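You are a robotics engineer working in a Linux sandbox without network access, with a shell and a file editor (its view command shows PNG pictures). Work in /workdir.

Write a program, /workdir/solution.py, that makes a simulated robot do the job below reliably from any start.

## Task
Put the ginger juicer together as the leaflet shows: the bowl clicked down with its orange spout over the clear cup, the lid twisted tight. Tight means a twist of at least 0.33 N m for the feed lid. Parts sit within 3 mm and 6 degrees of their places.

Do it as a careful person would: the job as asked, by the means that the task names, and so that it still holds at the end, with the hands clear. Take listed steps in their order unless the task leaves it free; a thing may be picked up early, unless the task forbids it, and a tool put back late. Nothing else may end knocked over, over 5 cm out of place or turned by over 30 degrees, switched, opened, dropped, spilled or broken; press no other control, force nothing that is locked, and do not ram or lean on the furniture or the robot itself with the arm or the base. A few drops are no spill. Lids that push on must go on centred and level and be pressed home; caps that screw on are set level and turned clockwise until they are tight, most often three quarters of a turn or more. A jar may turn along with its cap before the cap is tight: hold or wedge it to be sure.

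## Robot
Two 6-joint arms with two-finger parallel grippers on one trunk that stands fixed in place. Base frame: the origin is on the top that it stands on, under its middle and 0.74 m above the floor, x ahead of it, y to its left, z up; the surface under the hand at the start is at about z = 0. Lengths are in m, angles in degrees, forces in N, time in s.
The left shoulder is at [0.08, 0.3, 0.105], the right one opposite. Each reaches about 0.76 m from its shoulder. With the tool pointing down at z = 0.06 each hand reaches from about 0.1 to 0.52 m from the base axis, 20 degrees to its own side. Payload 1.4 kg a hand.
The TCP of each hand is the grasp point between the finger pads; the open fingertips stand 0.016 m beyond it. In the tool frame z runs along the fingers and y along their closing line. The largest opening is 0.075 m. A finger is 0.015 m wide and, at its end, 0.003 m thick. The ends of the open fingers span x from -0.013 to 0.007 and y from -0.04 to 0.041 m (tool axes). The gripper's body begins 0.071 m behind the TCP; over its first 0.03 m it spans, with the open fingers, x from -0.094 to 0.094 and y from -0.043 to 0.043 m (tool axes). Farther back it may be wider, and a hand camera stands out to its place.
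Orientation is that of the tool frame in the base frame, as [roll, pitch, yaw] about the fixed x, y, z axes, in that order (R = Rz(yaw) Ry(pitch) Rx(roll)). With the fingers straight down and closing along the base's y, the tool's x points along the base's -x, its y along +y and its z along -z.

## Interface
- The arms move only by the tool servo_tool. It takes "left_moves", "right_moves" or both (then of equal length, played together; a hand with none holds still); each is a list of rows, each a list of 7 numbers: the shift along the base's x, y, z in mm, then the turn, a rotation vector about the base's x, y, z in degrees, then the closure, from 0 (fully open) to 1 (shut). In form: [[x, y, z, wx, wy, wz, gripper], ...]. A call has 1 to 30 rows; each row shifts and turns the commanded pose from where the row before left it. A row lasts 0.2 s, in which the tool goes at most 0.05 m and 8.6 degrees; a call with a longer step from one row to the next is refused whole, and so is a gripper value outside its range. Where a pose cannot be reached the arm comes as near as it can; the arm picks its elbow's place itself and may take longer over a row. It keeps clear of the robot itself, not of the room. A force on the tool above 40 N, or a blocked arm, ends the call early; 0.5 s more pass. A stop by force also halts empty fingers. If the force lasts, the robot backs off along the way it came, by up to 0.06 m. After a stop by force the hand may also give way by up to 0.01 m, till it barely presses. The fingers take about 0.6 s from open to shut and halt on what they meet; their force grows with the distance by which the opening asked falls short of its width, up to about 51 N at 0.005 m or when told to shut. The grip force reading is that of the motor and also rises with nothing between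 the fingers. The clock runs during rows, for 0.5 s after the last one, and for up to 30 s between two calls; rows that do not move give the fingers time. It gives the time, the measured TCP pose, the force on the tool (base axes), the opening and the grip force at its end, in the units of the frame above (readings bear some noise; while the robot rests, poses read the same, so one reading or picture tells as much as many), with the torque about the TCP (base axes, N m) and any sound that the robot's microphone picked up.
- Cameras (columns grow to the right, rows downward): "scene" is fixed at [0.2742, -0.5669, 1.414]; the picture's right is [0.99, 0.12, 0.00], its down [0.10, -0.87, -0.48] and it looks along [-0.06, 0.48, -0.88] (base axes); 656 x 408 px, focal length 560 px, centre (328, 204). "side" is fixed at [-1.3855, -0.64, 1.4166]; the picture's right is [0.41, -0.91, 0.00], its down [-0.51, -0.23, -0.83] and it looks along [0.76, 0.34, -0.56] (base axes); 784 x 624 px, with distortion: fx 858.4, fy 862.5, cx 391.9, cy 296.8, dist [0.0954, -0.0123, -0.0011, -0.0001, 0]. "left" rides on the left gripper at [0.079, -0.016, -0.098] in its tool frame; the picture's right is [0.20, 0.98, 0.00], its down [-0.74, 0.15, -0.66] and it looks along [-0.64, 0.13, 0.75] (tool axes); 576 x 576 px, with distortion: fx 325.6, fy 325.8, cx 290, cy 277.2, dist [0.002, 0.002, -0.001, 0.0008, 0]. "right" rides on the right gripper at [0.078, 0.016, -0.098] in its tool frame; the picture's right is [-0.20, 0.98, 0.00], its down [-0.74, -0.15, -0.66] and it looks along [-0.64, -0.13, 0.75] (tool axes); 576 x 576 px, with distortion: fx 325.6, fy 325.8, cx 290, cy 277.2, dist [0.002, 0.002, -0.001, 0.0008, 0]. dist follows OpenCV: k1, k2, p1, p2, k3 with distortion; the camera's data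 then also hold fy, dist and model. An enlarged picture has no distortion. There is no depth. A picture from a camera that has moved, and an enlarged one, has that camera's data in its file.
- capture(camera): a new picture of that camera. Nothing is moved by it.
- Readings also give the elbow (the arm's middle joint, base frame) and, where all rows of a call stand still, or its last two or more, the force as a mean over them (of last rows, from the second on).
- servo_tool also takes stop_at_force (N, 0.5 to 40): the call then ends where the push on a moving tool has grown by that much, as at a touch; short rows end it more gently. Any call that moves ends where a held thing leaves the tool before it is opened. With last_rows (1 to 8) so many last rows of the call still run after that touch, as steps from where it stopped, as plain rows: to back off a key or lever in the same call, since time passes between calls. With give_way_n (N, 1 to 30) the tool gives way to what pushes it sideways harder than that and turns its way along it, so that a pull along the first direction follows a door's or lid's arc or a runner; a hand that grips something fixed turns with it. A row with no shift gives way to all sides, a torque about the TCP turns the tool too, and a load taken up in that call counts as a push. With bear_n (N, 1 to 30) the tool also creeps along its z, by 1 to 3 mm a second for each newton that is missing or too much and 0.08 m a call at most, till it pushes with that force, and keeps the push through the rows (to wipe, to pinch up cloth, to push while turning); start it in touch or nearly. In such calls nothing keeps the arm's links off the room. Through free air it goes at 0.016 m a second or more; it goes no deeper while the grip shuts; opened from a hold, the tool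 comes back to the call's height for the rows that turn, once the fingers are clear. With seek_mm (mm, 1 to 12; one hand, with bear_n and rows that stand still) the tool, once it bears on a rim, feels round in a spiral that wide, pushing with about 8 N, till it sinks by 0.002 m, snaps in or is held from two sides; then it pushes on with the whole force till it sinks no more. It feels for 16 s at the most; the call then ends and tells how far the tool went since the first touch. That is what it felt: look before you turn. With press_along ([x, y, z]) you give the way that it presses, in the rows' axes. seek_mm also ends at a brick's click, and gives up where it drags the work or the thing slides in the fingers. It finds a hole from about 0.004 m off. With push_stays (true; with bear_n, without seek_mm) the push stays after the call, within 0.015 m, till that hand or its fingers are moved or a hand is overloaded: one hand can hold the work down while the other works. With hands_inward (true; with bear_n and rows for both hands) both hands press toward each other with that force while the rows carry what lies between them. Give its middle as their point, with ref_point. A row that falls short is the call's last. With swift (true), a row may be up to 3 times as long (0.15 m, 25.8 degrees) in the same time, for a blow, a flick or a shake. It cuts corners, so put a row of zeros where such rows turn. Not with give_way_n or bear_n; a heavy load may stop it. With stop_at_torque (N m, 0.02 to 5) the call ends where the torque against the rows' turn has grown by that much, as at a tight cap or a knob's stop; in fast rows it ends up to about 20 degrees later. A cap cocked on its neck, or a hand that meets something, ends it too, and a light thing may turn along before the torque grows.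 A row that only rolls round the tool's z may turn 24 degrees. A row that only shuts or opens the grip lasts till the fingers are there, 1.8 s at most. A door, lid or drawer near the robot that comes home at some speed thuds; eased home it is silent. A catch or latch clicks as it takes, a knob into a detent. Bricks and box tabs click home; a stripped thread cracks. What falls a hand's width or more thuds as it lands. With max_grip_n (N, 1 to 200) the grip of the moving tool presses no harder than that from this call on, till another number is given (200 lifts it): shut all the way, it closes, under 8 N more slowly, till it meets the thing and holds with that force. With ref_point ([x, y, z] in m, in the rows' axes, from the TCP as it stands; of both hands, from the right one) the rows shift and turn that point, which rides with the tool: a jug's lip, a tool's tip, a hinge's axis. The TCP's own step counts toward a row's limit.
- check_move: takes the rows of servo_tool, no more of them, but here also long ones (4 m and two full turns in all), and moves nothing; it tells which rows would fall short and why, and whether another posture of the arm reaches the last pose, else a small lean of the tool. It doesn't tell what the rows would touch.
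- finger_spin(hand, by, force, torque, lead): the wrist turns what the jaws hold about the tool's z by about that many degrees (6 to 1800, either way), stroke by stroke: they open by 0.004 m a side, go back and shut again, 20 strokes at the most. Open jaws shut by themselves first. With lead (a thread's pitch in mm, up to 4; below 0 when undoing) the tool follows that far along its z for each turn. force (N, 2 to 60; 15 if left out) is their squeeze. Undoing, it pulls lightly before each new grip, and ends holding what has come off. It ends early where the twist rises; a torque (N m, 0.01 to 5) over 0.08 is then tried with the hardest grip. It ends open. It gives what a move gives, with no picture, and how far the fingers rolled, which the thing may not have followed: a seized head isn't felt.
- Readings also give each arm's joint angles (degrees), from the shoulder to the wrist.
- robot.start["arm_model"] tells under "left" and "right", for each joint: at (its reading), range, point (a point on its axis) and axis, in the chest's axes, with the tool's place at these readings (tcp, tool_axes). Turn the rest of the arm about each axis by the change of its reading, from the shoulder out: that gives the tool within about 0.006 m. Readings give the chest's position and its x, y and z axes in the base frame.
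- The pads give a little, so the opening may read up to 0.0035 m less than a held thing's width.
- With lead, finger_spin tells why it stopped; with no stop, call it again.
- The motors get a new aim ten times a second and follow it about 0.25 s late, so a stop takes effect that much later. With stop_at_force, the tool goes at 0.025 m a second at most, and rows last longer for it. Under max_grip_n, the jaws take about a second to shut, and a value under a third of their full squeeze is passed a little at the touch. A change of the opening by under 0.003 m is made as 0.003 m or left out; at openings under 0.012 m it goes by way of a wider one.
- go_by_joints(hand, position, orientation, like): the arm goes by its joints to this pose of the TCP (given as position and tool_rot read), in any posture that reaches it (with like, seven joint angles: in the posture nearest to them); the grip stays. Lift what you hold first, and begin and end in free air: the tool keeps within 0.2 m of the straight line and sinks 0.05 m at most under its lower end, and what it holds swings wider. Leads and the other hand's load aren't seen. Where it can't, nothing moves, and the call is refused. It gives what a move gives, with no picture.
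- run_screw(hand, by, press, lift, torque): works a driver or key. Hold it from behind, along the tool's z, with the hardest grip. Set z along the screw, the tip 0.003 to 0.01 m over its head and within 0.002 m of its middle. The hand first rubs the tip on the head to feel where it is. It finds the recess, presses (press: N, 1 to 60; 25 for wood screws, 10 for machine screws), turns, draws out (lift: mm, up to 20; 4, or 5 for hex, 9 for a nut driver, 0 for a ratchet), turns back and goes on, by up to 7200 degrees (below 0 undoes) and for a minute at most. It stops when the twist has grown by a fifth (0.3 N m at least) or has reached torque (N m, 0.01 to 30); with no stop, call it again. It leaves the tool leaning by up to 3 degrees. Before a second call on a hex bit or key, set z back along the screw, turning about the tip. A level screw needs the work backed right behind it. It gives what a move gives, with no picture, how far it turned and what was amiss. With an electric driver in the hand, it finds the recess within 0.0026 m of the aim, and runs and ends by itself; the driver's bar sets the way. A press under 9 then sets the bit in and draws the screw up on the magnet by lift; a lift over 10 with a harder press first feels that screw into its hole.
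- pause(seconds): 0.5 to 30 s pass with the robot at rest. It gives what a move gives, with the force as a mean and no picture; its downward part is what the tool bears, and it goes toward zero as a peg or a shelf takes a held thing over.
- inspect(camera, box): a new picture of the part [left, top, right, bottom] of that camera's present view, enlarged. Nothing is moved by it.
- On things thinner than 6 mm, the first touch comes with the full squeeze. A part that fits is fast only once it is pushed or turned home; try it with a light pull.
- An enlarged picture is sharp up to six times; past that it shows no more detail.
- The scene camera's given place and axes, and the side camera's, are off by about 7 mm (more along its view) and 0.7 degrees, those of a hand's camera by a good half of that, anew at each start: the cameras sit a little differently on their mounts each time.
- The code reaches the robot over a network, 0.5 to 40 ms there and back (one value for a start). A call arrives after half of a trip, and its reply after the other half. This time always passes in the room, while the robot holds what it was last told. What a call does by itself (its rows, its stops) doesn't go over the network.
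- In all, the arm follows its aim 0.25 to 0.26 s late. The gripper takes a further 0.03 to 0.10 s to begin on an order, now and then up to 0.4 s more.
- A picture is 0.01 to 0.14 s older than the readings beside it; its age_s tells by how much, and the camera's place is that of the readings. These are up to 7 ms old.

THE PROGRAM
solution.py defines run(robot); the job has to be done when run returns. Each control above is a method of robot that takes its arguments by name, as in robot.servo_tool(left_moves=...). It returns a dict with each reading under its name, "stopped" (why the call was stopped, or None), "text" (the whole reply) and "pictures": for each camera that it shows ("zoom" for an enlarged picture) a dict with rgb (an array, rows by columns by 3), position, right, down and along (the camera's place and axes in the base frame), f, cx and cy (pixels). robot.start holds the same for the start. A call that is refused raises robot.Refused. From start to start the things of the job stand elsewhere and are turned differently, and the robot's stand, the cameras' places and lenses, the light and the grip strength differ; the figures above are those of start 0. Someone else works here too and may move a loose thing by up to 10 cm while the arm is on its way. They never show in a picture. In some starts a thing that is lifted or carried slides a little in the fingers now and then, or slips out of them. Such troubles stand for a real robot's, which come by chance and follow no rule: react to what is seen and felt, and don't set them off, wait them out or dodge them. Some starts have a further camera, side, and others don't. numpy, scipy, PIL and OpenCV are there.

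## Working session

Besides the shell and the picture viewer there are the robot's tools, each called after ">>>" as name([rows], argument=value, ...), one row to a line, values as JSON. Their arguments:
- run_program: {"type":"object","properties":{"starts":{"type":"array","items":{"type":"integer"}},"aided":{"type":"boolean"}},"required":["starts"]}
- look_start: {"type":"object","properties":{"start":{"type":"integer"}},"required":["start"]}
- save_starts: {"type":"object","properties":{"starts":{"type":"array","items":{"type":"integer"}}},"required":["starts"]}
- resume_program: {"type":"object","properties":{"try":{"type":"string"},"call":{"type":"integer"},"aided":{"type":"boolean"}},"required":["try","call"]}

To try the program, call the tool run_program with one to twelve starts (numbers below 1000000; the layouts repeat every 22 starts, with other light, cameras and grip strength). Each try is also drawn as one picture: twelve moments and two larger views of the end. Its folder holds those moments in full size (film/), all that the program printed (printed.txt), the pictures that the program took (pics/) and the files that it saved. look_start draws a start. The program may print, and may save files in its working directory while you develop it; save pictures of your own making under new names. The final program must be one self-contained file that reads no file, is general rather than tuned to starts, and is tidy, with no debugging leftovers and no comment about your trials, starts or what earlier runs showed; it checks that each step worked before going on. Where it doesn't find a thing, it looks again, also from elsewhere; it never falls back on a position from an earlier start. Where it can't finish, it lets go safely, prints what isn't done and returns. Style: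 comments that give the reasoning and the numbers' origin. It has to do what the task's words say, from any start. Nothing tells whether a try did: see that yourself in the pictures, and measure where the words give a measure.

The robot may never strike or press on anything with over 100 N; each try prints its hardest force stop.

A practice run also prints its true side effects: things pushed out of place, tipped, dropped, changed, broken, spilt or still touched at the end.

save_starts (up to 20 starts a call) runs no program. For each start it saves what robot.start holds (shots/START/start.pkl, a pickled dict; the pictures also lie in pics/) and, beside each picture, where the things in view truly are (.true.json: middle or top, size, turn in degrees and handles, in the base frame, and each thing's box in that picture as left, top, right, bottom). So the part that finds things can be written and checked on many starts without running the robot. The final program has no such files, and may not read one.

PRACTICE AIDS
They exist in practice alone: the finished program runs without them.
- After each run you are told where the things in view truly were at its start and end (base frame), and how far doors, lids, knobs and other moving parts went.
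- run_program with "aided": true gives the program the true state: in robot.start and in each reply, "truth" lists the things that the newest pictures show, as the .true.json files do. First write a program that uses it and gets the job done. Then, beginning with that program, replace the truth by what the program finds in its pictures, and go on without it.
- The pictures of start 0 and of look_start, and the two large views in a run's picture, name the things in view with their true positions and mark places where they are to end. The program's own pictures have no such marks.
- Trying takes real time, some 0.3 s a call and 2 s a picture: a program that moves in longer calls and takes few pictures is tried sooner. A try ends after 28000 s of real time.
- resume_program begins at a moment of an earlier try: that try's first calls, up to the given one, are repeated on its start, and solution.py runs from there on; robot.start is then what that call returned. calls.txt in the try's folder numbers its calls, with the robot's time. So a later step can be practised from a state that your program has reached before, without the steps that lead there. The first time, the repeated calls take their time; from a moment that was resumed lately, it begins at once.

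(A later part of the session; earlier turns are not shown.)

```bash
cd /workdir/src; cat p3_vision.py
```

```text
# ---------------------------------------------------------------------------------------------
# Seeing: outlines laid over edges. Edges, unlike colours, stand glare and colour casts.
# ---------------------------------------------------------------------------------------------

def sample(image, pixels):
    """The image's values at any array of (column, row), interpolated."""
    flat = pixels.reshape(-1, 2).astype(np.float32)
    # OpenCV wants the points as a picture of limited size.
    padded = np.vstack([flat, np.zeros((1024 - len(flat) % 1024, 2), np.float32)]).reshape(-1, 1024, 2)
    values = cv2.remap(image, padded, None, cv2.INTER_LINEAR, borderMode=cv2.BORDER_REPLICATE)
    return values.reshape(padded.size // 2, -1)[:len(flat)].reshape(pixels.shape[:-1] + image.shape[2:])


def edge_normals(points, tangents):
    """The direction across an edge in the picture; both arguments in the camera's frame."""
    along = unit(tangents[..., :2] * points[..., 2:] - points[..., :2] * tangents[..., 2:])
    return along[..., ::-1] * [1, -1]


class View:
    """A hand camera's picture with the arm and the posture that it was taken in."""

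    def __init__(self, picture, arm):
        self.arm, self.q = arm, arm.q.copy()
        self.image = cv2.GaussianBlur(picture["rgb"].astype(np.float32), (0, 0), 0.8)
        self.focal = np.array([picture["f"], picture.get("fy", picture["f"])])
        self.centre = np.array([picture["cx"], picture["cy"]]) - 0.5  # pixels are counted from their middles
        self.distortion = picture.get("dist", np.zeros(5))
        self.free = np.ones(self.image.shape[:2], np.uint8)
        self.fields = {}

    @property
    def camera(self):
        return self.arm.camera(self.q)

    def project(self, points):
        """Pixels of points given in the camera's frame."""
        x, y = np.moveaxis(points[..., :2] / np.maximum(points[..., 2:], 1 * MM), -1, 0)
        k1, k2, p1, p2 = self.distortion[:4]
        x, y = np.clip(x, -2, 2), np.clip(y, -2, 2)  # the lens model holds only near the picture
        r2 = x * x + y * y
        gain = 1 + r2 * (k1 + k2 * r2) + 2 * (p1 * y + p2 * x)
        return np.stack([x * gain + p2 * r2, y * gain + p1 * r2], -1) * self.focal + self.centre

    def blank_out(self, width, balls):
        """Marks what the camera's own gripper and the given balls cover."""
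        to_camera = inverse(self.arm.mount)
        pieces = [finger[k:k + 2].reshape(-1, 3) for finger in finger_corners(width) for k in range(len(FINGER) - 1)]
        pieces.append(grid([-93, 8], [-65, 65], [-58, -110]) * MM)
        for piece in pieces:
            hull = cv2.convexHull(self.project(carry(to_camera, piece)).astype(np.int32))
            cv2.fillConvexPoly(self.free, hull, 0)
        centres = carry(inverse(self.camera), balls[:, :3])
        for centre, pixel, radius in zip(centres, self.project(centres), balls[:, 3] + 8 * MM):
            if centre[2] > 0.45 * length(centre):
                cv2.circle(self.free, pixel.astype(int).tolist(), int(self.focal[0] * radius / centre[2]), 0, -1)
        rim = 2 * int(self.focal[0] * 0.012) + 1  # 1.5 mm at the fingertips
        self.free = cv2.erode(self.free, np.ones((rim, rim), np.uint8))
        self.free[:4] = self.free[-4:] = self.free[:, :4] = self.free[:, -4:] = 0

    def leaving_out(self, poses):
        """The same picture with these things blanked out, so that their edges mislead no search."""
        view = copy(self)
        view.free = self.free.copy()
        for name in poses.keys() & BULK.keys():
            points = carry(inverse(self.camera) @ poses[name], part_balls(name)[:, :3])
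            if (points[:, 2] > 20 * MM).all():
                cv2.fillConvexPoly(view.free, cv2.convexHull(self.project(points).astype(np.int32)), 0)
        return view

    def shows(self, pixels):
        column, row = np.moveaxis(np.clip(pixels, 0, np.array(self.free.shape[::-1]) - 1).astype(int), -1, 0)
        return self.free[row, column] > 0

    def colours(self, points):
        """The colours at those of the points that the picture shows, over its mean colour (against a cast)."""
        pixels = self.project(carry(inverse(self.camera), points))
        return sample(self.image, pixels[self.shows(pixels)]) / self.image.mean((0, 1))

    def agreement(self, points, tangents, blur):
        """From -1 to 1: how well edges within `blur` pixels run along the given ones."""
        level = max(0, round(2 * np.log2(blur)))
        if level not in self.fields:
            gx, gy = (cv2.Sobel(self.image, cv2.CV_32F, k, 1 - k, scale=1 / 8) for k in (1, 0))
            xx, xy, yy = (gx * gx).sum(2), (gx * gy).sum(2), (gy * gy).sum(2)
            # The doubled angle makes light-dark and dark-light alike. Slopes over 3 grey levels a
            # pixel, which is above the grain, all count the same, so that clear parts show too.
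            field = np.dstack([xx - yy, 2 * xy]) / (xx + yy + 3.0 ** 2)[..., None]
            self.fields[level] = cv2.GaussianBlur(field, (0, 0), 2 ** (level / 2))
        pixels = self.project(points)
        (nx, ny), field = np.moveaxis(edge_normals(points, tangents), -1, 0), sample(self.fields[level], pixels)
        return field[..., 0] * (nx * nx - ny * ny) + field[..., 1] * 2 * nx * ny, self.shows(pixels)

    def nearest_edges(self, pixels, normals, tints, scale):
        """For each pixel the way to the best edge along its outward normal, and a weight from 0 to 1."""
        steps = np.arange(-np.ceil(2.5 * scale) - 2, np.ceil(2.5 * scale) + 2.5)
        beside = np.array([-1.5, 0, 1.5])[:, None] * (normals[:, ::-1] * [-1, 1])[:, None, None]
        strip = sample(self.image, pixels[:, None, None] + steps[:, None, None] * normals[:, None, None] + beside)
        change = (strip[:, 2:].mean(2) - strip[:, :-2].mean(2)) / 2
        slope = length(change)
        before, here, after = slope[:, :-2], slope[:, 1:-1], slope[:, 2:]
        sideways = length(strip[:, 2:-2, 2] - strip[:, 2:-2, 0]) / 3
        peak = (here > before) & (here >= after) & (sideways < here / 2)
        offset = steps[2:-2] + peak * (before - after) / np.minimum(2 * (before - 2 * here + after), -1e-6)
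        # A solid body's silhouette is a strong edge at which its tint drops; this tells apart the
        # many close edges of rims. Other edges only have to stand above the grain.
        needed = np.where(tints.any(1), 7.0, 3.0)[:, None]
        weight = peak * here ** 2 / (here ** 2 + needed ** 2) * np.exp(-(offset / scale) ** 2 / 2)
        weight[(change[:, 1:-1] * tints[:, None]).sum(2) > 0] *= 0.1
        return (offset * weight ** 2).sum(1) / ((weight ** 2).sum(1) + 1e-9), weight.max(1)


def outline(name, poses, camera, step):
    """Those edges of a thing that nothing in poses hides, in its own frame.

    Gives points, tangents (turned so that edge_normals points out of the body), tints and worth.
    A crease within a solid body may show or not, as the light falls, and so is worth less.
    """
    eye = camera[:3, 3]
    local_eye = carry(inverse(poses[name]), eye[None])[0]
    edges = [body.edges(local_eye, step) for body in SHAPES[name]]
    points, tangents, normals, silhouette = map(np.concatenate, zip(*edges))
    tints = np.repeat([body.tint for body in SHAPES[name]], [len(edge[0]) for edge in edges], axis=0)
    worth = np.where(silhouette | ~tints.any(1), 1.0, 0.3)
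    tangents[(np.cross(tangents, points - local_eye) * normals).sum(1) < 0] *= -1
    off_surface = carry(poses[name], points + 0.4 * MM * normals)
    seen = (off_surface - eye) @ camera[:3, 2] > 30 * MM
    for other, pose in poses.items():
        # A cup's flank that shows within 4 mm of the motor's own, stronger edge would be mistaken for that.
        probes = carry(poses[name], points + 4 * MM * normals) if other == "base" and "cup" in name else off_surface
        local = carry(inverse(pose), np.vstack([probes, eye]))
        for body in SHAPES[other]:
            seen[seen] = ~body.hides(local[:-1][seen], local[-1])
    return points[seen], tangents[seen], (tints * silhouette[:, None])[seen], worth[seen]


def scan(views, name, poses, moves, blur):
    """Scores the thing's pose in poses after each of the moves (frames, in its own axes).

    blur (m) is how far an edge may be off and still count. The score is the mean agreement of
    the edges in view, pulled toward 0 where less than one whole outline is seen.
    """
    total, seen = np.zeros(len(moves)), np.zeros(len(moves))
    for view in views:
        camera = view.camera
        points, tangents, _, worth = outline(name, poses, camera, 10 * MM)
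        to_camera = inverse(camera) @ poses[name]
        middle = carry(to_camera, np.array([[0, 0, 40 * MM]]))[0]
        if len(points) == 0 or middle[2] < 0.3 * length(middle):
            continue
        T = to_camera @ moves
        value, shown = view.agreement(carry(T, points), tangents @ np.swapaxes(T[:, :3, :3], 1, 2),
                                      blur * view.focal[0] / middle[2])
        total += (value * shown) @ worth / worth.sum()
        seen += shown @ worth / worth.sum()
    return total / (seen + 0.3)


@dataclass
class Fit:
    poses: dict        # of all things, the fitted ones updated
    support: dict      # for each thing, the share of its edges in view that the pictures bear out
    seen: dict         # for each thing, how many whole outlines the pictures show
    information: dict  # for each fitted thing, the inverse covariance of its twist


def fit(views, poses, loose, anchors=(), reach=4 * MM, camera_spread=spread(1.0, 0.2)):
    """Moves the things in loose (name: standard deviations in its axes) onto the pictures' edges.

    The anchors stay put and only tell the cameras' own small errors; those of the arm model are
    about 1 mm and 0.2 degrees. Each round matches edges and takes a Gauss-Newton step, while the
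    matching distance shrinks from reach to about a pixel.
    """
    stations = list({(view.arm.name, *view.q): view.camera for view in views}.items())
    slot = {key: 6 * k for k, key in enumerate([*loose, *dict(stations)])}
    prior = np.concatenate([*loose.values()] + [camera_spread] * len(stations)) ** -2.0
    state, now = np.zeros(len(prior)), dict(poses)
    for distance in np.r_[np.geomspace(reach, 0.4 * MM, 8), 0.4 * MM]:
        H, g = np.diag(prior), -prior * state
        hits, counts, seen = ({name: 0.0 for name in [*loose, *anchors]} for _ in range(3))
        for view in views:
            k = slot[(view.arm.name, *view.q)]
            camera = view.camera @ twist(state[k:k + 6])
            for name in hits:
                T = inverse(camera) @ now[name]
                edges = outline(name, now, camera, max(2.5 * MM, 4 * length(T[:3, 3]) / view.focal[0]))
                shown = view.shows(view.project(carry(T, edges[0])))
                if shown.sum() < 8:
                    continue
                own, tangents, tints, worth = (column[shown] for column in edges)
                points = carry(T, own)
                pixels, normals = view.project(points), edge_normals(points, tangents @ T[:3, :3].T)
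                per_metre = view.focal[0] / np.median(points[:, 2])
                offset, weight = view.nearest_edges(pixels, normals, tints, np.hypot(0.6, distance * per_metre))
                weight *= worth
                hits[name], counts[name] = hits[name] + weight.sum(), counts[name] + worth.sum()
                seen[name] += shown.mean()
                # How the edge moves across itself when its point moves, in pixels a metre.
                pull = np.c_[normals, -(normals * points[:, :2]).sum(1) / points[:, 2]] * view.focal[0] / points[:, 2:]
                J = np.zeros((len(points), len(state)))
                J[:, k:k + 6] = -np.c_[pull, np.cross(points, pull)]
                if name in loose:
                    pull = pull @ T[:3, :3]
                    J[:, slot[name]:slot[name] + 6] = np.c_[pull, np.cross(own, pull)]
                # Neighbouring points err together: by about half a pixel and 0.3 mm, six at a time.
                weight = weight / (6 * (0.5 ** 2 + (0.3 * MM * per_metre) ** 2))
                H += J.T @ (J * weight[:, None])
                g += J.T @ (weight * offset)
        state += np.linalg.solve(H, g)
        now.update({name: poses[name] @ twist(state[slot[name]:slot[name] + 6]) for name in loose})
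    covariance = np.linalg.inv(H)
    return Fit(now, {name: hits[name] / max(counts[name], 1) for name in hits}, seen,
               {name: np.linalg.inv(covariance[slot[name]:, slot[name]:][:6, :6]) for name in loose})


# The fingers' edges as the hand camera sees them: x, distance out from the pad, z (tool frame).
FINGER_OUTLINE = np.array([(-36, 0.6, -21.5), (-6, -0.7, 13), (8, -0.7, 15.5), (7.7, 1.9, 13.5),
                           (8, 6.4, -12.5), (7.8, 21.5, -48), (4.7, 24.7, -54)]) * MM


def find_mount(views, width):
    """Where the camera truly sits on its gripper, told by the fingers in its own pictures."""
    sides = np.diff(FINGER_OUTLINE, axis=0)
    points = np.vstack([FINGER_OUTLINE[:-1] + u * sides for u in np.arange(0.05, 1, 0.1)]) + [0, width / 2, 0]
    tangents = np.tile(sides, (10, 1))
    points, tangents = np.vstack([points, points * [1, -1, 1]]), np.vstack([tangents, tangents * [1, -1, 1]])
    mount = camera_mount(views[0].arm.side)
    for step, across, along in ((1.5 * MM, 6, 13), (0.4 * MM, 3, 5)):
        mounts = mount @ frame(p=step * grid(*(np.arange(-n, n + 1) for n in (across, across, along))))
        score = sum(view.agreement(carry(inverse(mounts), points), tangents @ mount[:3, :3], 1.5)[0].mean(1)
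                    for view in views)
        mount = mounts[score.argmax()]
    return mount
```

```bash
cd /workdir/src; cat p4_arm.py p5_scene.py
```

```text
# ---------------------------------------------------------------------------------------------
# An arm: where it truly is, and how to make its soft joints go somewhere
# ---------------------------------------------------------------------------------------------

# Each joint is a spring from its reading to its command. The rates (N m/rad) come from pressing
# on the table; SLACK is how far friction lets a joint trail its command.
STIFFNESS = np.array([80, 80, 80, 10, 10, 10])
SLACK = np.array([0.33, 0.70, 0.80, 0.85, 0.62, 0.52]) * DEG
# The arm model's unknowns and their usual sizes: six joint zeros, the gripper's seat, the foot's seat.
ERROR_SIZES = np.r_[np.array([1.5, 1.5, 1.5, 3, 3, 3]) * DEG, spread(4, 0.5), spread(8, 1.0)]


class Arm:
    def __init__(self, robot, name):
        self.robot, self.name, self.side = robot, name, 1 if name == "left" else -1
        self.errors = np.zeros(len(ERROR_SIZES))
        self.mount = camera_mount(self.side)
        self.heard = ""
        self.read(robot.start)
        self.window = View(robot.start["pictures"][name], self)  # tells what the fingers leave of the camera's view
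        self.window.blank_out(FULL_WIDTH, np.zeros((0, 4)))
        self.command = self.q.copy()
        self.closure, self.grip_force = 0.0, 200
        self.held, self.grip = None, None  # the name of the part in the hand, its frame in the tool's
        self.lead = np.array([-SLACK, SLACK])  # command less reading while a joint runs down or up

    def read(self, reply):
        # The tool's pose is given with finer figures than the joints are.
        R = Rotation.from_euler("xyz", reply[self.name + "_tool_rot"], degrees=True).as_matrix()
        self.q = posture_for(self.side, frame(R, reply[self.name + "_position"]))
        self.width = reply[self.name + "_width"]
        self.force, self.moment = np.array(reply[self.name + "_wrist_force"]), np.array(reply[self.name + "_moment"])
        self.heard += "".join(line for line in reply["text"].splitlines() if line.startswith("heard"))

    def seats(self):
        at_foot = frame(p=foot(self.side))
        return at_foot @ twist(self.errors[12:]) @ inverse(at_foot), twist(self.errors[6:12])

    def links(self, q):
        under, beyond = self.seats()
        *arm, tool = (under @ T for T in link_frames(self.side, q + self.errors[:6]))
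        return *arm, tool @ beyond

    def tool(self, q=None):
        return self.links(self.q if q is None else q)[-1]

    def camera(self, q=None):
        return self.tool(q) @ self.mount

    def load(self):
        """The frame of the held part."""
        return self.tool() @ self.grip

    def posture(self, tool):
        """The readings at which the tool truly is at this frame."""
        under, beyond = self.seats()
        return posture_for(self.side, inverse(under) @ tool @ inverse(beyond)) - self.errors[:6]

    def balls(self, q, hand):
        """The centres and radii of the links' balls, then of the given ones of the hand."""
        groups = (*LINK_BALLS, hand)
        centres = np.concatenate([carry(T, balls[:, :3]) for T, balls in zip(self.links(q), groups)], -2)
        return centres, np.concatenate([balls[:, 3] for balls in groups])

    def hand(self, width=None, held=None, grip=None):
        """The balls of the gripper and of what it holds: as they are, unless told otherwise."""
        if width is None:
            width, held, grip = self.width, self.held, self.grip
        balls = hand_balls(self.side, width)
        if held:
            load = part_balls(held)
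            balls = np.vstack([balls, np.c_[carry(grip, load[:, :3]), load[:, 3]]])
        return balls

    def bend(self, q, force, point):
        """How far the commands must lie beyond q for the hand to push with force at point (tool frame)."""
        moved = carry(self.tool(q[..., None, :] + 1e-4 * np.eye(7, 6)), point[None])[..., 0, :]
        return (moved[..., :6, :] - moved[..., 6:, :]) @ force / 1e-4 / STIFFNESS

    def play(self, commands, rest=0, pace=1.0):
        """Runs through commanded postures, then stands for `rest` rows of 0.2 s."""
        path = [self.command]
        for goal in commands:
            probe = link_frames(self.side, np.linspace(path[-1], goal, 11))[-1]
            rate = 10 * untwist(inverse(probe[:-1]) @ probe[1:])
            # 30 mm and 6 degrees a row are two thirds of what is allowed.
            count = max(length(rate[:, :3]).max() / (30 * MM), length(rate[:, 3:]).max() / (6 * DEG)) / pace
            path += list(np.linspace(path[-1], goal, int(count) + 2)[1:])
        path = np.array(path + [path[-1]] * rest)
        T = link_frames(self.side, path)[-1]
        turns = Rotation.from_matrix(T[1:, :3, :3] @ np.swapaxes(T[:-1, :3, :3], 1, 2)).as_rotvec()
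        rows = np.c_[np.diff(T[:, :3, 3], axis=0) / MM, turns / DEG, np.full(len(turns), self.closure)]
        for first in range(0, len(rows), 30):
            reply = self.robot.servo_tool(**{self.name + "_moves": rows[first:first + 30].tolist()},
                                          max_grip_n=self.grip_force)
            self.read(reply)
            self.command = path[min(first + 30, len(rows))]
            if reply["stopped"] or "out of reach" in reply["text"]:
                self.take_stock(reply)
                raise Trouble(f"the {self.name} arm was stopped: {reply['stopped'] or 'out of reach'}")
        return reply

    def take_stock(self, reply):
        """Rows count from the commanded pose, which no reading tells; this sets it to the present one."""
        self.command = self.q.copy()
        try:
            self.read(self.robot.go_by_joints(hand=self.name, position=reply[self.name + "_position"],
                                              orientation=reply[self.name + "_tool_rot"],
                                              like=reply[self.name + "_joint angles"]))
        except self.robot.Refused:
            pass  # after a stop the command lies near the present pose anyway

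    def glide(self, postures, push=0.0, learn=True, rest=4, pace=1.0):
        """Follows postures closely by commanding each joint ahead by its friction and its load.

        push (N) is a further downward force at the held part's axis, or at the fingertips.
        """
        path = np.vstack([self.q, postures])
        steps = np.diff(path, axis=0)
        # A joint with next to nothing to do is left stuck in the middle of its slack.
        way = np.sign(steps) * (abs(path[-1] - path[0]) + abs(steps) > 0.12 * DEG)
        lead = np.where(way == 0, self.lead.mean(0), np.where(way > 0, self.lead[1], self.lead[0]))
        point = self.grip[:3, 3] if self.held else np.array([0, 0, FINGER[0, 0]])
        weight = PARTS[self.held].weight if self.held else 0.0
        lead = lead + self.bend(path[1:], (weight - push) * UP, point)
        # At the start and at each corner, a row only takes up the slack, so that all joints set off together.
        corner = np.r_[True, (unit(steps[1:]) * unit(steps[:-1])).sum(1) < 0.9]
        commands = np.stack([path[:-1] + lead, path[1:] + lead], 1)[np.c_[corner, np.ones_like(corner)]]
        reply = self.play(commands, rest, pace)
        if learn:
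            # A joint stops 0.2 degrees to either side by chance, so only part of a miss is learnt.
            miss = np.clip(path[-1] - self.q, -0.7 * DEG, 0.7 * DEG) * (abs(path[-1] - path[0]) > 0.4 * DEG)
            self.lead += miss * np.where([way[-1] < 0, way[-1] > 0], 0.35, 0.15)
        return reply

    def line(self, goal, step=8 * MM):
        """Postures along the straight way to a tool frame."""
        start = self.tool()
        way = untwist(inverse(start) @ goal)
        count = int(max(length(way[:3]) / step, length(way[3:]) / (3 * DEG))) + 1
        postures = self.posture(start @ twist(np.outer(np.arange(1, count + 1) / count, way)))
        if (joint_room(postures) < -2 * DEG).any():
            raise NoWay(f"the {self.name} arm cannot go straight to {goal[:3, 3].round(3)}")
        return postures

    def over(self, tool, height):
        """The posture straight over a tool frame: at this height, or as near to it as the joints allow."""
        postures = self.posture(raised(tool, np.linspace(1, 0, 21) * height))
        return postures[np.minimum(joint_room(postures), 3 * DEG).argmax()]

    def carry_to(self, pose, **options):
        self.glide(self.line(pose @ inverse(self.grip)), **options)

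    def holds(self):
        """Whether the opening is still that of the held part; the pads give by up to 3.5 mm."""
        expected = PARTS[self.held].width * MM
        return max(expected - 3.5 * MM, 1.2 * MM) < self.width < expected + 4 * MM

    def open_to(self, width):
        self.closure = float(np.clip(1 - width / FULL_WIDTH, 0, 1))
        self.play([], rest=6)

    def shut(self, force):
        self.closure, self.grip_force = 1.0, force
        self.play([], rest=9)


# ---------------------------------------------------------------------------------------------
# Keeping clear
# ---------------------------------------------------------------------------------------------

# The robot's own stand: each arm's foot, the camera mast, and all behind it, where the mast leans.
STAND = np.array([(60, 300, 0, 48, 0, 130), (60, -300, 0, 48, 0, 130), (0, 0, 0, 52, 0, 90),
                  (-20, 0, 0, 45, 0, 300), (-290, 0, 0, 260, 0, 900)]) * MM
# What stands over 0.6 m from the base is not surveyed; a press of 0.16 m may be among it.
NEIGHBOURS = np.array([(0, 0, 600, 2000, 0, 170)]) * MM
# The loose things are at most 0.10 m tall. Travel stays above that, so that it does not matter
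# if someone has moved one; only straight ways up and down go lower.
DECK = 0.10
TRAVEL_MARGIN = 15 * MM
PARKED = np.array([-50, 5, 75, 60, 90, 0]) * DEG  # high and swung outward, clear of the other arm's work


class Room:
    """What one arm has to keep clear of."""

    def __init__(self, arm, other, poses, floor=0.0):
        self.arm, self.floor, self.leaflet = arm, floor, poses.get("leaflet")
        self.tubes = self.bulk_of(poses)
        self.pits = np.zeros((0, 2))  # places around which the floor is lowered to the table
        self.others = np.zeros((0, 3)), np.zeros(0)
        if other:
            self.add(other, other.q, other.hand())

    @staticmethod
    def bulk_of(poses):
        groups = [(BULK[name], T) for name, T in poses.items() if name in BULK]
        if "base" in poses:
            groups.append((NEIGHBOURS, poses["base"]))
        return np.vstack([STAND] + [np.c_[carry(T, tubes[:, :3] * [1, 1, 0])[:, :2], tubes[:, 2:4], tubes[:, 4:] + T[2, 3]]
                                    for tubes, T in groups])

    def add(self, other, q, hand):
        """Adds the other arm in a posture; its small balls are thinned out and grown to match."""
        centres, radii = other.balls(q, hand)
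        _, kept = np.unique(np.c_[np.round(centres / (25 * MM)), radii], axis=0, return_index=True)
        self.others = (np.vstack([self.others[0], centres[kept]]),
                       np.r_[self.others[1], np.maximum(radii[kept], 12 * MM)])

    @staticmethod
    def distance(points, tubes):
        across = np.hypot(points[..., None, 0] - tubes[:, 0], points[..., None, 1] - tubes[:, 1])
        across = np.maximum(across - tubes[:, 3], np.where(tubes[:, 2] > 0, tubes[:, 2] - across, -1))
        along = np.maximum(points[..., None, 2] - tubes[:, 5], tubes[:, 4] - points[..., None, 2])
        outside = np.hypot(np.maximum(across, 0), np.maximum(along, 0))
        return (outside + np.minimum(np.maximum(across, along), 0)).min(-1)

    def distance_to_leaflet(self, points):
        """The leaflet is a tent. Until it is found, all that is far out and as low counts as one."""
        height = LEAFLET_SLOPE * MM * np.cos(LEAFLET_LEAN)
        if self.leaflet is None:
            return np.maximum(0.48 - points[..., 0], points[..., 2] - height)
        x, y, z = np.moveaxis(carry(inverse(self.leaflet), points), -1, 0)
        beside = np.minimum(abs(y) - LEAFLET_WIDTH * MM / 2, 0.47 - abs(y))  # the next one in the row may follow
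        return np.maximum(np.maximum(z * np.sin(LEAFLET_LEAN) - x * np.cos(LEAFLET_LEAN), z - height), beside)

    @staticmethod
    def distance_to_balls(points, centres, radii):
        squares = ((points ** 2).sum(-1)[..., None] + (centres ** 2).sum(-1)[..., None, :]
                   - 2 * points @ np.swapaxes(centres, -1, -2))
        return (np.sqrt(np.maximum(squares, 0)) - radii).min(-1, initial=1.0)

    def clearance(self, postures, hand):
        """The least gap in each of the postures; negative where it is out of the joints' range."""
        gaps = np.full(len(postures), -1.0)
        valid = np.flatnonzero(joint_room(postures) > -2 * DEG)
        upper = len(LINK_BALLS[0])
        for chunk in np.array_split(valid, len(valid) // 100 + 1):
            centres, radii = self.arm.balls(postures[chunk], hand)
            # The robot's own guard stops an arm up to 35 mm short of the other one.
            gap = np.minimum(self.distance_to_balls(centres, *self.others) - 35 * MM, self.distance_to_leaflet(centres))
            # The upper arm stands on its foot and cannot come down onto anything.
            rest = centres[:, upper:]
            in_pit = (length(rest[..., None, :2] - self.pits) < 0.13).any(-1)
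            height = rest[..., 2] - np.where(in_pit, 0, self.floor)
            gap[:, upper:] = np.minimum(gap[:, upper:], np.minimum(self.distance(rest, self.tubes), height))
            own = self.distance_to_balls(centres[:, -len(hand):], centres[:, :upper + 1], radii[:upper + 1])
            gap[:, -len(hand):] = np.minimum(gap[:, -len(hand):], own)
            gaps[chunk] = (gap - radii).min(-1)
        return gaps

    def route(self, goal, rng):
        """Waypoints from the arm's posture to goal: two random trees that grow toward each other."""
        arm, hand = self.arm, self.arm.hand()
        ends = np.array([arm.q, goal])
        # An end under the floor lies at a spot that has just been looked at.
        low = carry(arm.tool(ends), hand[:, :3])[..., 2].min(1) < self.floor + TRAVEL_MARGIN
        self.pits = arm.tool(ends)[low, :2, 3]
        margin = min(TRAVEL_MARGIN, self.clearance(ends, hand).min() - 2 * MM)

        def farthest(start, end):
            """The last posture before anything is in the way, and whether that is the end."""
            way = np.linspace(start, end, int(abs(end - start).max() / (1.5 * DEG)) + 2)
            good = self.clearance(way, hand) > margin
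            if arm.held:
                good &= lean(arm.tool(way) @ arm.grip) < 25 * DEG
            return (end, True) if good.all() else (way[max(good.argmin() - 3, 0)], False)

        trees = [[[ends[0]]], [[ends[1]]]]  # each node is kept as the whole way from its root
        target = goal
        for count in range(300):
            near = [min(tree, key=lambda way: length(way[-1] - target)) for tree in trees]
            reached = [farthest(way[-1], target) for way in near]
            if all(done for _, done in reached):
                way = near[0] + [target] + near[1][::-1]
                waypoints, at = [], 0
                while at < len(way) - 1:
                    at = next(k for k in range(len(way) - 1, at, -1) if k == at + 1 or farthest(way[at], way[k])[1])
                    waypoints.append(way[at])
                return np.array(waypoints)
            for tree, way, (q, _) in zip(trees, near, reached):
                tree.append(way + [q])
            target = self.random_posture(ends, hand, min(0.3 + count / 60, 2.0), margin, rng)
        raise NoWay(f"no free way for the {arm.name} arm")

    def random_posture(self, ends, hand, boldness, margin, rng):
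        arm = self.arm
        q = ends[0] + rng.random((30, 1)) * (ends[1] - ends[0]) + rng.normal(size=(30, 6)) * 20 * DEG * boldness
        if arm.held:
            part = arm.tool(q) @ arm.grip
            q = arm.posture(frame(spin(2, heading(part)), part[:, :3, 3]) @ inverse(arm.grip))
        q = q[(joint_room(q) > 3 * DEG) & (self.clearance(q, hand) > margin)]
        return q[0] if len(q) else ends[1]


# ---------------------------------------------------------------------------------------------
# Finding the things
# ---------------------------------------------------------------------------------------------

TABLE = np.array([(0.0, -0.55), (0.58, 0.55)])  # the part of the top that the hands reach
LEAFLET_AREA = np.array([(0.44, -0.3), (0.64, 0.4)])
ON_TABLE = spread((10, 10, 0.3), (0, 0, 0))     # how a round thing on the table may differ from a guess


def loose_spread(name, shift, tilt):
    """How far a part may be from a guess (mm, degrees). Only the bowl shows which way it is turned."""
    return spread(shift, (tilt, tilt, 3 * (name == "bowl")))


def on_axis(pose, poses):
    """Those things that are stacked with one at this pose."""
    return {name: T for name, T in poses.items() if name in BULK and length((T - pose)[:2, 3]) < 20 * MM}


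def candidates(views, name, area, count, heights=(0,), yaws=(0,), blur=3 * MM, free=None):
    """The likeliest upright poses of a thing within an area of the table; free tells possible places."""
    # Within a tile of 0.1 m the thing's outline hardly changes, so it is worked out once a tile.
    moves = frame(p=grid(*[np.arange(-0.05, 0.05, 1.6 * blur)] * 2, heights))
    tiles = np.ceil((area[1] - area[0]) / 0.1 - 1e-6).astype(int)
    found, scores = [], []
    for i, j, yaw in grid(*(np.arange(n) - (n - 1) / 2 for n in tiles), yaws):
        tile = frame(p=[*(area.mean(0) + 0.1 * np.array([i, j])), 0])
        rotation = frame(spin(2, yaw))
        score = scan(views, name, {name: tile @ rotation}, inverse(rotation) @ moves @ rotation, blur)
        if free:
            score *= free((tile @ moves)[:, :3, 3])
        best = np.argsort(-score)[:60]
        found.append(tile @ moves[best] @ rotation)
        scores.append(score[best])
    found, scores, kept = np.concatenate(found), np.concatenate(scores), []
    while len(kept) < count and scores.max() > 0:
        kept.append(found[scores.argmax()])
        scores[length(found[:, :2, 3] - kept[-1][:2, 3]) < 20 * MM] = 0
    return kept


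def around(point, reach):
    return np.array([point[:2] - reach, point[:2] + reach])


def facing_orange(views, pose, spots):
    """The pose or its half turn, whichever puts the spots (own frame) on orange; None if that is unclear."""
    shares = []
    for T in (pose, turned(pose, np.pi)):
        red, _, blue = np.vstack([view.colours(carry(T, spots)) for view in views]).T
        shares.append(np.mean(red > 1.5 * blue + 0.1) if len(red) else 0.0)
    return turned(pose, np.pi * np.argmax(shares)) if abs(shares[0] - shares[1]) > 0.2 else None


def room_for(name, places, poses):
    """The gap between a part set down at these places and what else stands on the table."""
    tubes = Room.bulk_of(poses)
    tubes[:, 2] *= tubes[:, 2] > 0.1  # nothing is to stand within a hollow thing
    return Room.distance(places + 10 * MM * UP, tubes) - BULK[name][:, 3].max()


def find(views, name, known, area):
    """Seeks a thing that stands upright in the area, clear of the known ones; its pose or None."""
    def free(places):
        return name == "leaflet" or room_for(name, places, known) > -12 * MM

    shape = "round of the bowl" if name == "bowl" else name
    yaws, loose = ((np.arange(-8, 9, 2) * DEG, spread((15, 15, 1), (0, 0, 3))) if name == "leaflet" else ([0], ON_TABLE))
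    blanked = [view.leaving_out(on_axis(known["base"], known)) for view in views]
    fits = [fit(views, {**known, shape: pose}, {shape: loose}, camera_spread=spread(1.5, 0.3))
            for pose in candidates(blanked, shape, area, 12 if name == "juice cup" else 5, yaws=yaws, free=free)]
    # In well seen things the support is 0.32 or more if they are true, 0.24 at most if they are false.
    fits = [result for result in fits if result.support[shape] > 0.29 and result.seen[shape] > 1.3
            and free(result.poses[shape][:3, 3])]
    if not fits:
        return None
    pose = max(fits, key=lambda result: result.support[shape] * min(result.seen[shape], 3)).poses[shape]
    if name != "bowl":
        return pose
    pose = max(turned(pose, np.arange(0, 180, 3) * DEG),
               key=lambda T: scan(blanked, "spouts", {"spouts": T}, np.eye(4)[None], 2 * MM)[0])
    pose = fit(views, {**known, name: pose}, {name: loose_spread(name, 2, 0)}).poses[name]
    return facing_orange(views, pose, grid(np.arange(66, 96, 4), [0], [10]) * MM)


def sight_base(view, area):
    """The base's frame in the camera's, with its information matrix, from one picture; or None.

    The camera may be off by 6 degrees, so the base may seem to float and to lean. First its round
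    motor is sought, then its turn and lean about the collar.
    """
    collar = frame(p=(0, 0, 0.12))
    leans = collar @ twist(np.c_[np.zeros((75, 3)), grid(*[np.arange(-6, 7, 3)] * 2, [-3, 0, 3]) * DEG]) @ inverse(collar)

    def refined(pose):
        return fit([view], {"base": pose}, {"base": spread(30, 6)}, reach=8 * MM, camera_spread=spread(0, 0))

    def merit(result):
        return result.support["base"] * min(result.seen["base"], 0.6)

    fits = []
    for motor in candidates([view], "motor", area, 3, heights=np.arange(-30, 31, 15) * MM, blur=3 * MM):
        poses = turned(motor, np.arange(0, 180, 9) * DEG)
        scores = np.array([scan([view], "base", {"base": pose}, leans, 4 * MM) for pose in poses])
        k, m = np.unravel_index(scores.argmax(), scores.shape)
        fits.append(refined(poses[k] @ leans[m]))
    if not fits:
        return None
    # A fit can catch on the wrong one of two close rims; nudging it shakes it loose.
    for nudge in np.vstack([np.eye(6)[2:5], -np.eye(6)[2:5]]) * spread(12, 4):
        fits.append(refined(max(fits, key=merit).poses["base"] @ collar @ twist(nudge) @ inverse(collar)))
    best = max(fits, key=merit)
    if best.support["base"] < 0.52 or best.seen["base"] < 0.5:  # true fits reach 0.57, false ones 0.5
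        return None
    return inverse(view.camera) @ best.poses["base"], best.information["base"]


def calibrate(arms, sightings):
    """Fits the arms' errors and the base's place to all sightings; returns the base's frame.

    The base looks the same after half a turn, so each sighting is taken the nearer way round.
    """
    first = standing(sightings[0][0].camera @ sightings[0][1])
    terms = []
    for view, relative, information in sightings:
        half = frame(spin(2, np.pi * (abs(wrap(heading(view.camera @ relative) - heading(first))) > np.pi / 2)))
        covariance = np.linalg.inv(information) + np.diag(spread(1.0, 0.15) ** 2)
        terms.append((view, inverse(relative), half, np.linalg.inv(np.linalg.cholesky(covariance))))

    def misfits(x):
        for arm, errors in zip(arms, x[3:].reshape(2, -1)):
            arm.errors = errors * ERROR_SIZES
        base = first @ frame(spin(2, x[2] * DEG), (x[0] * MM, x[1] * MM, 0))
        return base, np.array([whiten @ untwist(back @ inverse(view.camera) @ base @ half)
                               for view, back, half, whiten in terms])

    def residuals(x):
        misfit = misfits(x)[1]
        # A false sighting must not drag the rest along.
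        return np.r_[(misfit / (1 + length(misfit)[:, None] ** 2 / 25) ** 0.25).ravel(), x[:3] / 1000, x[3:]]

    start = np.r_[0, 0, 0, np.concatenate([arm.errors / ERROR_SIZES for arm in arms])]
    return misfits(least_squares(residuals, start, max_nfev=25).x)[0]
```

```bash
cd /workdir/src; cat p6_plan.py p7_cell.py
```

```text
# ---------------------------------------------------------------------------------------------
# Choosing an arm and a grip
# ---------------------------------------------------------------------------------------------

# The wrist cannot point the fingers straight down above z = 0.15, so nearly all grips are tilted.
TILTS = np.arange(0, 71, 5) * DEG
TURNS = np.arange(0, 360, 10) * DEG
FINGERTIP = np.array([FINGER[0, 2], 0, FINGER[0, 0]])  # the corner that is lowest in a tilted grip


def grips_for(part):
    """The part's frame in the tool's, for each tilt and side (rows) and each way round (columns).

    From one column to the next the hand goes clockwise round the part.
    """
    tilt, side = grid(TILTS, (-1, 1) if part.wall else (0,)).T
    R = tool_axes(0, tilt)
    # The pads' middle lies 2 mm beyond the fingertip's corner.
    tools = frame(R, np.c_[-2 + 0 * side, side * part.wall, part.tips + 0 * side] * MM - R @ FINGERTIP)
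    return turned(inverse(tools)[:, None], TURNS)


def place_of(name, base):
    x, z = PARTS[name].seat
    return base @ frame(p=(x * MM, 0, z * MM))


def apart_from(name, poses):
    return {other: T for other, T in poses.items() if other != name}


def headroom(part, pose, poses):
    """How far the hand has to rise from this pose, with the part or without, to be clear of all under it."""
    under = [T[2, 3] + height_of(name) for name, T in on_axis(pose, apart_from(part.name, poses)).items()]
    return max(max([DECK, *under]) - pose[2, 3], height_of(part.name) - part.tips * MM) + TRAVEL_MARGIN + 3 * MM


def rate_grips(arm, other, part, pose, grips, poses):
    """From 0 to 1: how freely the arm can hold the part at this pose and lift it. Below 0 it cannot."""
    poses = {**poses, part.name: pose}
    shape, tools = grips.shape[:-2], (pose @ inverse(grips)).reshape(-1, 4, 4)
    heights = np.array([0, 0.4, 1]) * headroom(part, pose, poses)
    postures = arm.posture(raised(tools[:, None], heights))
    merit = np.minimum(joint_room(postures) / (20 * DEG) - 0.1, 1.0)
    # On the table the first part of the way up will do at a pinch; from there a free way is sought.
    least = np.array([-1, -1, 0.2 if pose[2, 3] < 5 * MM else -1])
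    hand = hand_balls(arm.side, part.opening * MM)
    # By their design the fingertips fit between the part and what it sits in.
    apart = {thing: T for thing, T in poses.items() if thing not in on_axis(pose, poses)}
    for things, balls in ((apart, hand), (poses, hand[hand[:, 2] < -20 * MM])):
        good = np.flatnonzero(np.maximum(merit, least).min(1) > 0)
        gaps = Room(arm, other, things).clearance(postures[good].reshape(-1, 6), balls).reshape(-1, len(heights))
        merit[good] = np.minimum(merit[good], (gaps - 5 * MM) / (15 * MM))
    return np.maximum(merit, least).min(1).reshape(shape)


def rate_both(arms, part, pose, poses):
    """The merits of all grips at a pose: by arm, row and column."""
    return np.array([rate_grips(arm, other, part, pose, grips_for(part), poses) for arm, other in (arms, arms[::-1])])


def within(merit, columns):
    """The least merit over that many columns to either side."""
    return np.min([np.roll(merit, k, -1) for k in range(-columns, columns + 1)], axis=0)


def carrying(part, taking, setting):
    """The merits of the grips for a carry, from those at its two ends."""
    if part.name != "bowl":  # all the others may end any way round
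        setting = setting.max(-1, keepdims=True)
    # Of equally free grips the one is best that is least tilted and has the most to spare at both ends.
    merit = np.minimum(taking, setting)
    return merit + (merit > 0) * merit * (0.2 * (taking + setting) + 0.3 * np.cos(np.pi - lean(grips_for(part))))


def best_grip(arms, part, merit):
    k, row, column = np.unravel_index(merit.argmax(), merit.shape)
    return arms[k], grips_for(part)[row, column]


def free_places(name, poses):
    """Spots on the table near the juicer where a part could stand with room for the fingers, the roomiest first."""
    places = grid(np.arange(0.12, 0.46, 0.02), poses["base"][1, 3] + np.arange(-0.34, 0.35, 0.02), [0])
    gaps = room_for(name, places, apart_from(name, poses))
    kept = []
    while gaps.max() > (50 if name == "bowl" else 20) * MM:  # the bowl's spouts stand out by 42 mm
        kept.append(places[gaps.argmax()])
        gaps[length(places - kept[-1]) < 0.06] = 0
    return frame(p=np.reshape(kept, (-1, 3)))


def plan(arms, part, poses):
    """The arm, the grip and the stopover (or None) for getting a part to its place.

    Where no grip serves both ends, the part is set down on the way and taken anew.
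    """
    taking = rate_both(arms, part, poses[part.name], poses)
    setting = rate_both(arms, part, place_of(part.name, poses["base"]), poses)
    setting = within(setting, part.swing)
    best, stopover = carrying(part, taking, setting), None
    needed = best.max() + 0.2  # a stopover has to be worth its while
    for place in free_places(part.name, poses) if best.max() < 0.3 else ():
        between = rate_both(arms, part, place, poses)
        for k in range(len(TURNS) if part.name == "bowl" else 1):
            first = carrying(part, taking, np.roll(between, k, -1))
            merit = min(first.max(), carrying(part, np.roll(between, k, -1), setting).max())
            if merit > needed:
                best, stopover, needed = first, turned(place, TURNS[k]), merit
        if needed > 0.8:
            break
    if best.max() <= 0:
        raise NoWay(f"no grip is free for the {part.name}")
    return *best_grip(arms, part, best), stopover


# ---------------------------------------------------------------------------------------------
# The two arms at work
# ---------------------------------------------------------------------------------------------

def sharpness(camera, points):
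    """From 0 to 1: how well things at these points show. The clear cup's thin rims fade beyond 0.35 m."""
    return np.interp(length(camera[..., None, :3, 3] - points), (0.35, 0.7), (1, 0))


class Cell:
    def __init__(self, robot):
        self.robot = robot
        self.arms = [Arm(robot, "left"), Arm(robot, "right")]
        self.poses = {}
        self.views = []      # of the table, taken since anything on it last moved
        self.sightings = []  # of the base
        self.rng = np.random.default_rng(0)

    def other(self, arm):
        return self.arms[arm is self.arms[0]]

    def room(self, arm, floor=None, without=()):
        """Until the base is found, the arms stay above its height."""
        if floor is None:
            floor = DECK if "base" in self.poses else height_of("base") + 10 * MM
        poses = {name: T for name, T in self.poses.items() if name != arm.held and name not in without}
        return Room(arm, self.other(arm), poses, floor)

    def travel(self, arm, goal):
        """Goes to a posture by a free way, and creeps the last degrees so as to get there exactly."""
        waypoints = np.vstack([arm.q, self.room(arm).route(goal, self.rng)])
        last = waypoints[-1] - waypoints[-2]
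        waypoints[-1] -= last * min(1.0, 2 * DEG / max(abs(last).max(), 1e-6))
        arm.glide(waypoints[1:], learn=False, rest=0, pace=0.7 if arm.held else 1.0)
        arm.glide([goal], learn=False)
        if abs(arm.q - goal).max() > 5 * DEG:
            raise Trouble(f"the {arm.name} arm did not get where it was sent")

    def park(self, arm):
        if abs(arm.q - PARKED).max() > 5 * DEG:
            self.travel(arm, PARKED)

    def park_both(self):
        """One arm may be boxed in by the other; then it goes last."""
        first, second = sorted(self.arms, key=lambda arm: length(arm.q - PARKED))
        with suppress(NoWay):
            self.park(first)
        self.park(second)
        self.park(first)

    def picture(self, arm, point=None, radius=None):
        """The hand camera's whole view, or an enlargement of a ball of this radius about a point."""
        if point is None:
            picture = self.robot.capture(camera=arm.name)["pictures"][arm.name]
        else:
            local = carry(inverse(arm.camera()), point[None])[0]
            size = arm.window.free.shape[0]
            half = np.clip(arm.window.focal[0] * radius * length(local) / local[2] ** 2, size / 8, size / 2)
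            middle = np.clip(arm.window.project(local), half, size - half)
            box = np.r_[middle - half, middle + half].astype(int).tolist()
            picture = self.robot.inspect(camera=arm.name, box=box)["pictures"]["zoom"]
        view, other = View(picture, arm), self.other(arm)
        own = np.column_stack(arm.balls(arm.q, np.zeros((0, 4))))[:len(LINK_BALLS[0])]
        view.blank_out(arm.width, np.vstack([own, np.column_stack(other.balls(other.q, other.hand(other.width)))]))
        return view

    def viewpoints(self, arm, targets, distances, elevations, leeway):
        """Random postures from which a target is seen at a distance and an elevation within these ranges.

        The fingers leave the upper half of the picture free. The target is within leeway of its
        middle, which is 24 degrees above the camera's axis. All angles are in degrees.
        """
        count = 60000  # some hundredths of them can be reached
        ranges = np.array([(0, 360), elevations, (0, 360), (24 - leeway / 2, 24 + leeway / 2), (-leeway, leeway)])
        azimuth, elevation, roll, above, beside = self.rng.uniform(*ranges.T * DEG, (count, 5)).T
        R = spin(2, azimuth) @ spin(1, np.pi / 2 + elevation) @ spin(2, roll)
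        places = self.rng.choice(targets, count) - self.rng.uniform(*distances, (count, 1)) * R[:, :, 2]
        postures = arm.posture(frame(R @ spin(0, -above) @ spin(1, beside), places) @ inverse(arm.mount))
        return postures[joint_room(postures) > 6 * DEG]

    def in_sight(self, arm, postures, points):
        """For each posture, which of the points are in the picture and not behind the fingers."""
        local = carry(inverse(arm.camera(postures)), points)
        return arm.window.shows(arm.window.project(local)) & (local[..., 2] > 0.05)

    def best_free(self, arm, postures, merit, room):
        """The numbers of the best 300 or so postures that are free, a long way there counting against them."""
        order = np.argsort(length(postures - arm.q) / (360 * DEG) - merit)
        free = []
        for batch in np.array_split(order, len(order) // 500 + 1):
            if len(free) < 300:
                free += list(batch[room.clearance(postures[batch], arm.hand()) > TRAVEL_MARGIN + 8 * MM])
        return np.array(free, int)

    def go_to_first(self, arm, postures):
        """Goes to the first of the postures to which a way is found."""
        for _ in range(5):
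            if len(postures):
                try:
                    return self.travel(arm, postures[0])
                except NoWay:
                    postures = postures[length(postures - postures[0]) > 40 * DEG]
        raise NoWay(f"no place for the {arm.name} camera to look from")

    def look_over(self, arm, target=None, area=TABLE):
        """One more picture of the table, unlike the earlier ones and of what they missed."""
        cells, covered = self.coverage(area)
        if target is None:
            targets = self.rng.choice(cells, 30, p=0.3 ** covered / (0.3 ** covered).sum())
        else:
            targets = [target + 0.06 * UP]
        postures = self.viewpoints(arm, targets, (0.28, 0.46), (28, 80), 8)
        gain = (self.in_sight(arm, postures, cells) * sharpness(arm.camera(postures), cells)) @ 0.4 ** covered
        novelty = np.min([np.full(len(postures), 70 * DEG)]
                         + [length(postures - view.q) for view in self.views if view.arm is arm], axis=0)
        merit = gain / max(gain.max(initial=0), 1e-6) + novelty / (50 * DEG)
        self.go_to_first(arm, postures[self.best_free(arm, postures, merit, self.room(arm))])
        self.views.append(self.picture(arm))
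        return self.views[-1]

    def coverage(self, area):
        """Points over the table, and in how many of the views each shows well."""
        cells = grid(*(np.arange(low + 0.03, high, 0.05) for low, high in area.T), [0.04])
        cells = cells[Room.distance(cells, STAND) > 30 * MM]
        if "base" in self.poses:
            cells = cells[length(cells - self.poses["base"][:3, 3]) > 0.1]
        covered = np.zeros(len(cells))
        for view in self.views:
            shown = view.shows(view.project(carry(inverse(view.camera), cells)))
            if "base" in self.poses:
                near = carry(inverse(self.poses["base"]), np.vstack([cells, view.camera[:3, 3]]))
                shown &= ~MOTOR.hides(near[:-1], near[-1])
            covered += shown * sharpness(view.camera, cells)
        return cells, covered

    def learn(self, arm):
        """Learns an arm's errors from seven sightings of the base, in postures as unlike as may be."""
        for y in np.tile([0.05, 0.2, -0.15, 0.0, 0.35, -0.3], 2) * arm.side:
            count = sum(view.arm is arm for view, _, _ in self.sightings)
            if count == 7:
                return
            known = "base" in self.poses
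            target = self.poses["base"][:3, 3] if known else np.array([0.3, y, 0])
            view = self.look_over(arm, target)
            if count == 0:
                arm.mount = find_mount([arm.window, view], FULL_WIDTH)
            sighting = sight_base(view, around(target, 0.05 if count else 0.1) if known else TABLE)
            if sighting:
                self.sightings.append((view, *sighting))
                self.poses["base"] = calibrate(self.arms, self.sightings)
        if count < 5:
            raise Trouble(f"the base is not to be made out with the {arm.name} camera")

    def survey(self):
        """Lifts the hands, learns the arms' errors and looks over the whole table."""
        for arm in self.arms:
            if not self.views:
                # The hands start low. They can only rise if the fingers swing outward as they go.
                start = arm.tool()[:3, 3]
                arm.take_stock(self.robot.pause(seconds=0.5))
                arm.play(arm.line(frame(tool_axes(0, 25 * DEG), (start[0] - 0.04, start[1], 0.25))))
        for arm in self.arms:
            self.park(self.other(arm))
            self.learn(arm)
            for _ in range(3):
                self.look_over(arm)
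        # The base's own frame has the orange ring on its +x side.
        ring = np.array([RING_OFFSET, 0, 16 * MM]) + 30 * MM * spin(2, TURNS)[:, :, 0]
        base = facing_orange(self.views, self.poses["base"], ring)
        if base is not None:
            self.poses["base"] = base
        return base is not None

    def seek(self, name, area):
        """Finds a thing in the views; takes more of them, with either arm and ever wider, until it shows."""
        self.poses.pop(name, None)
        near, far = sorted(self.arms, key=lambda arm: length(foot(arm.side)[:2] - area.mean(0)))
        for attempt, arm in enumerate((near, far, near, far, near, far, None)):
            pose = find(self.views, name, self.poses, area) if len(self.views) > 1 else None
            if pose is not None:
                self.poses[name] = pose
                return
            if arm is None:
                raise Trouble(f"the {name} is not to be seen")
            if attempt == 2 and name in PARTS:
                area = TABLE
            self.park(self.other(arm))
            for _ in range(3):
                self.look_over(arm, area=area)
```

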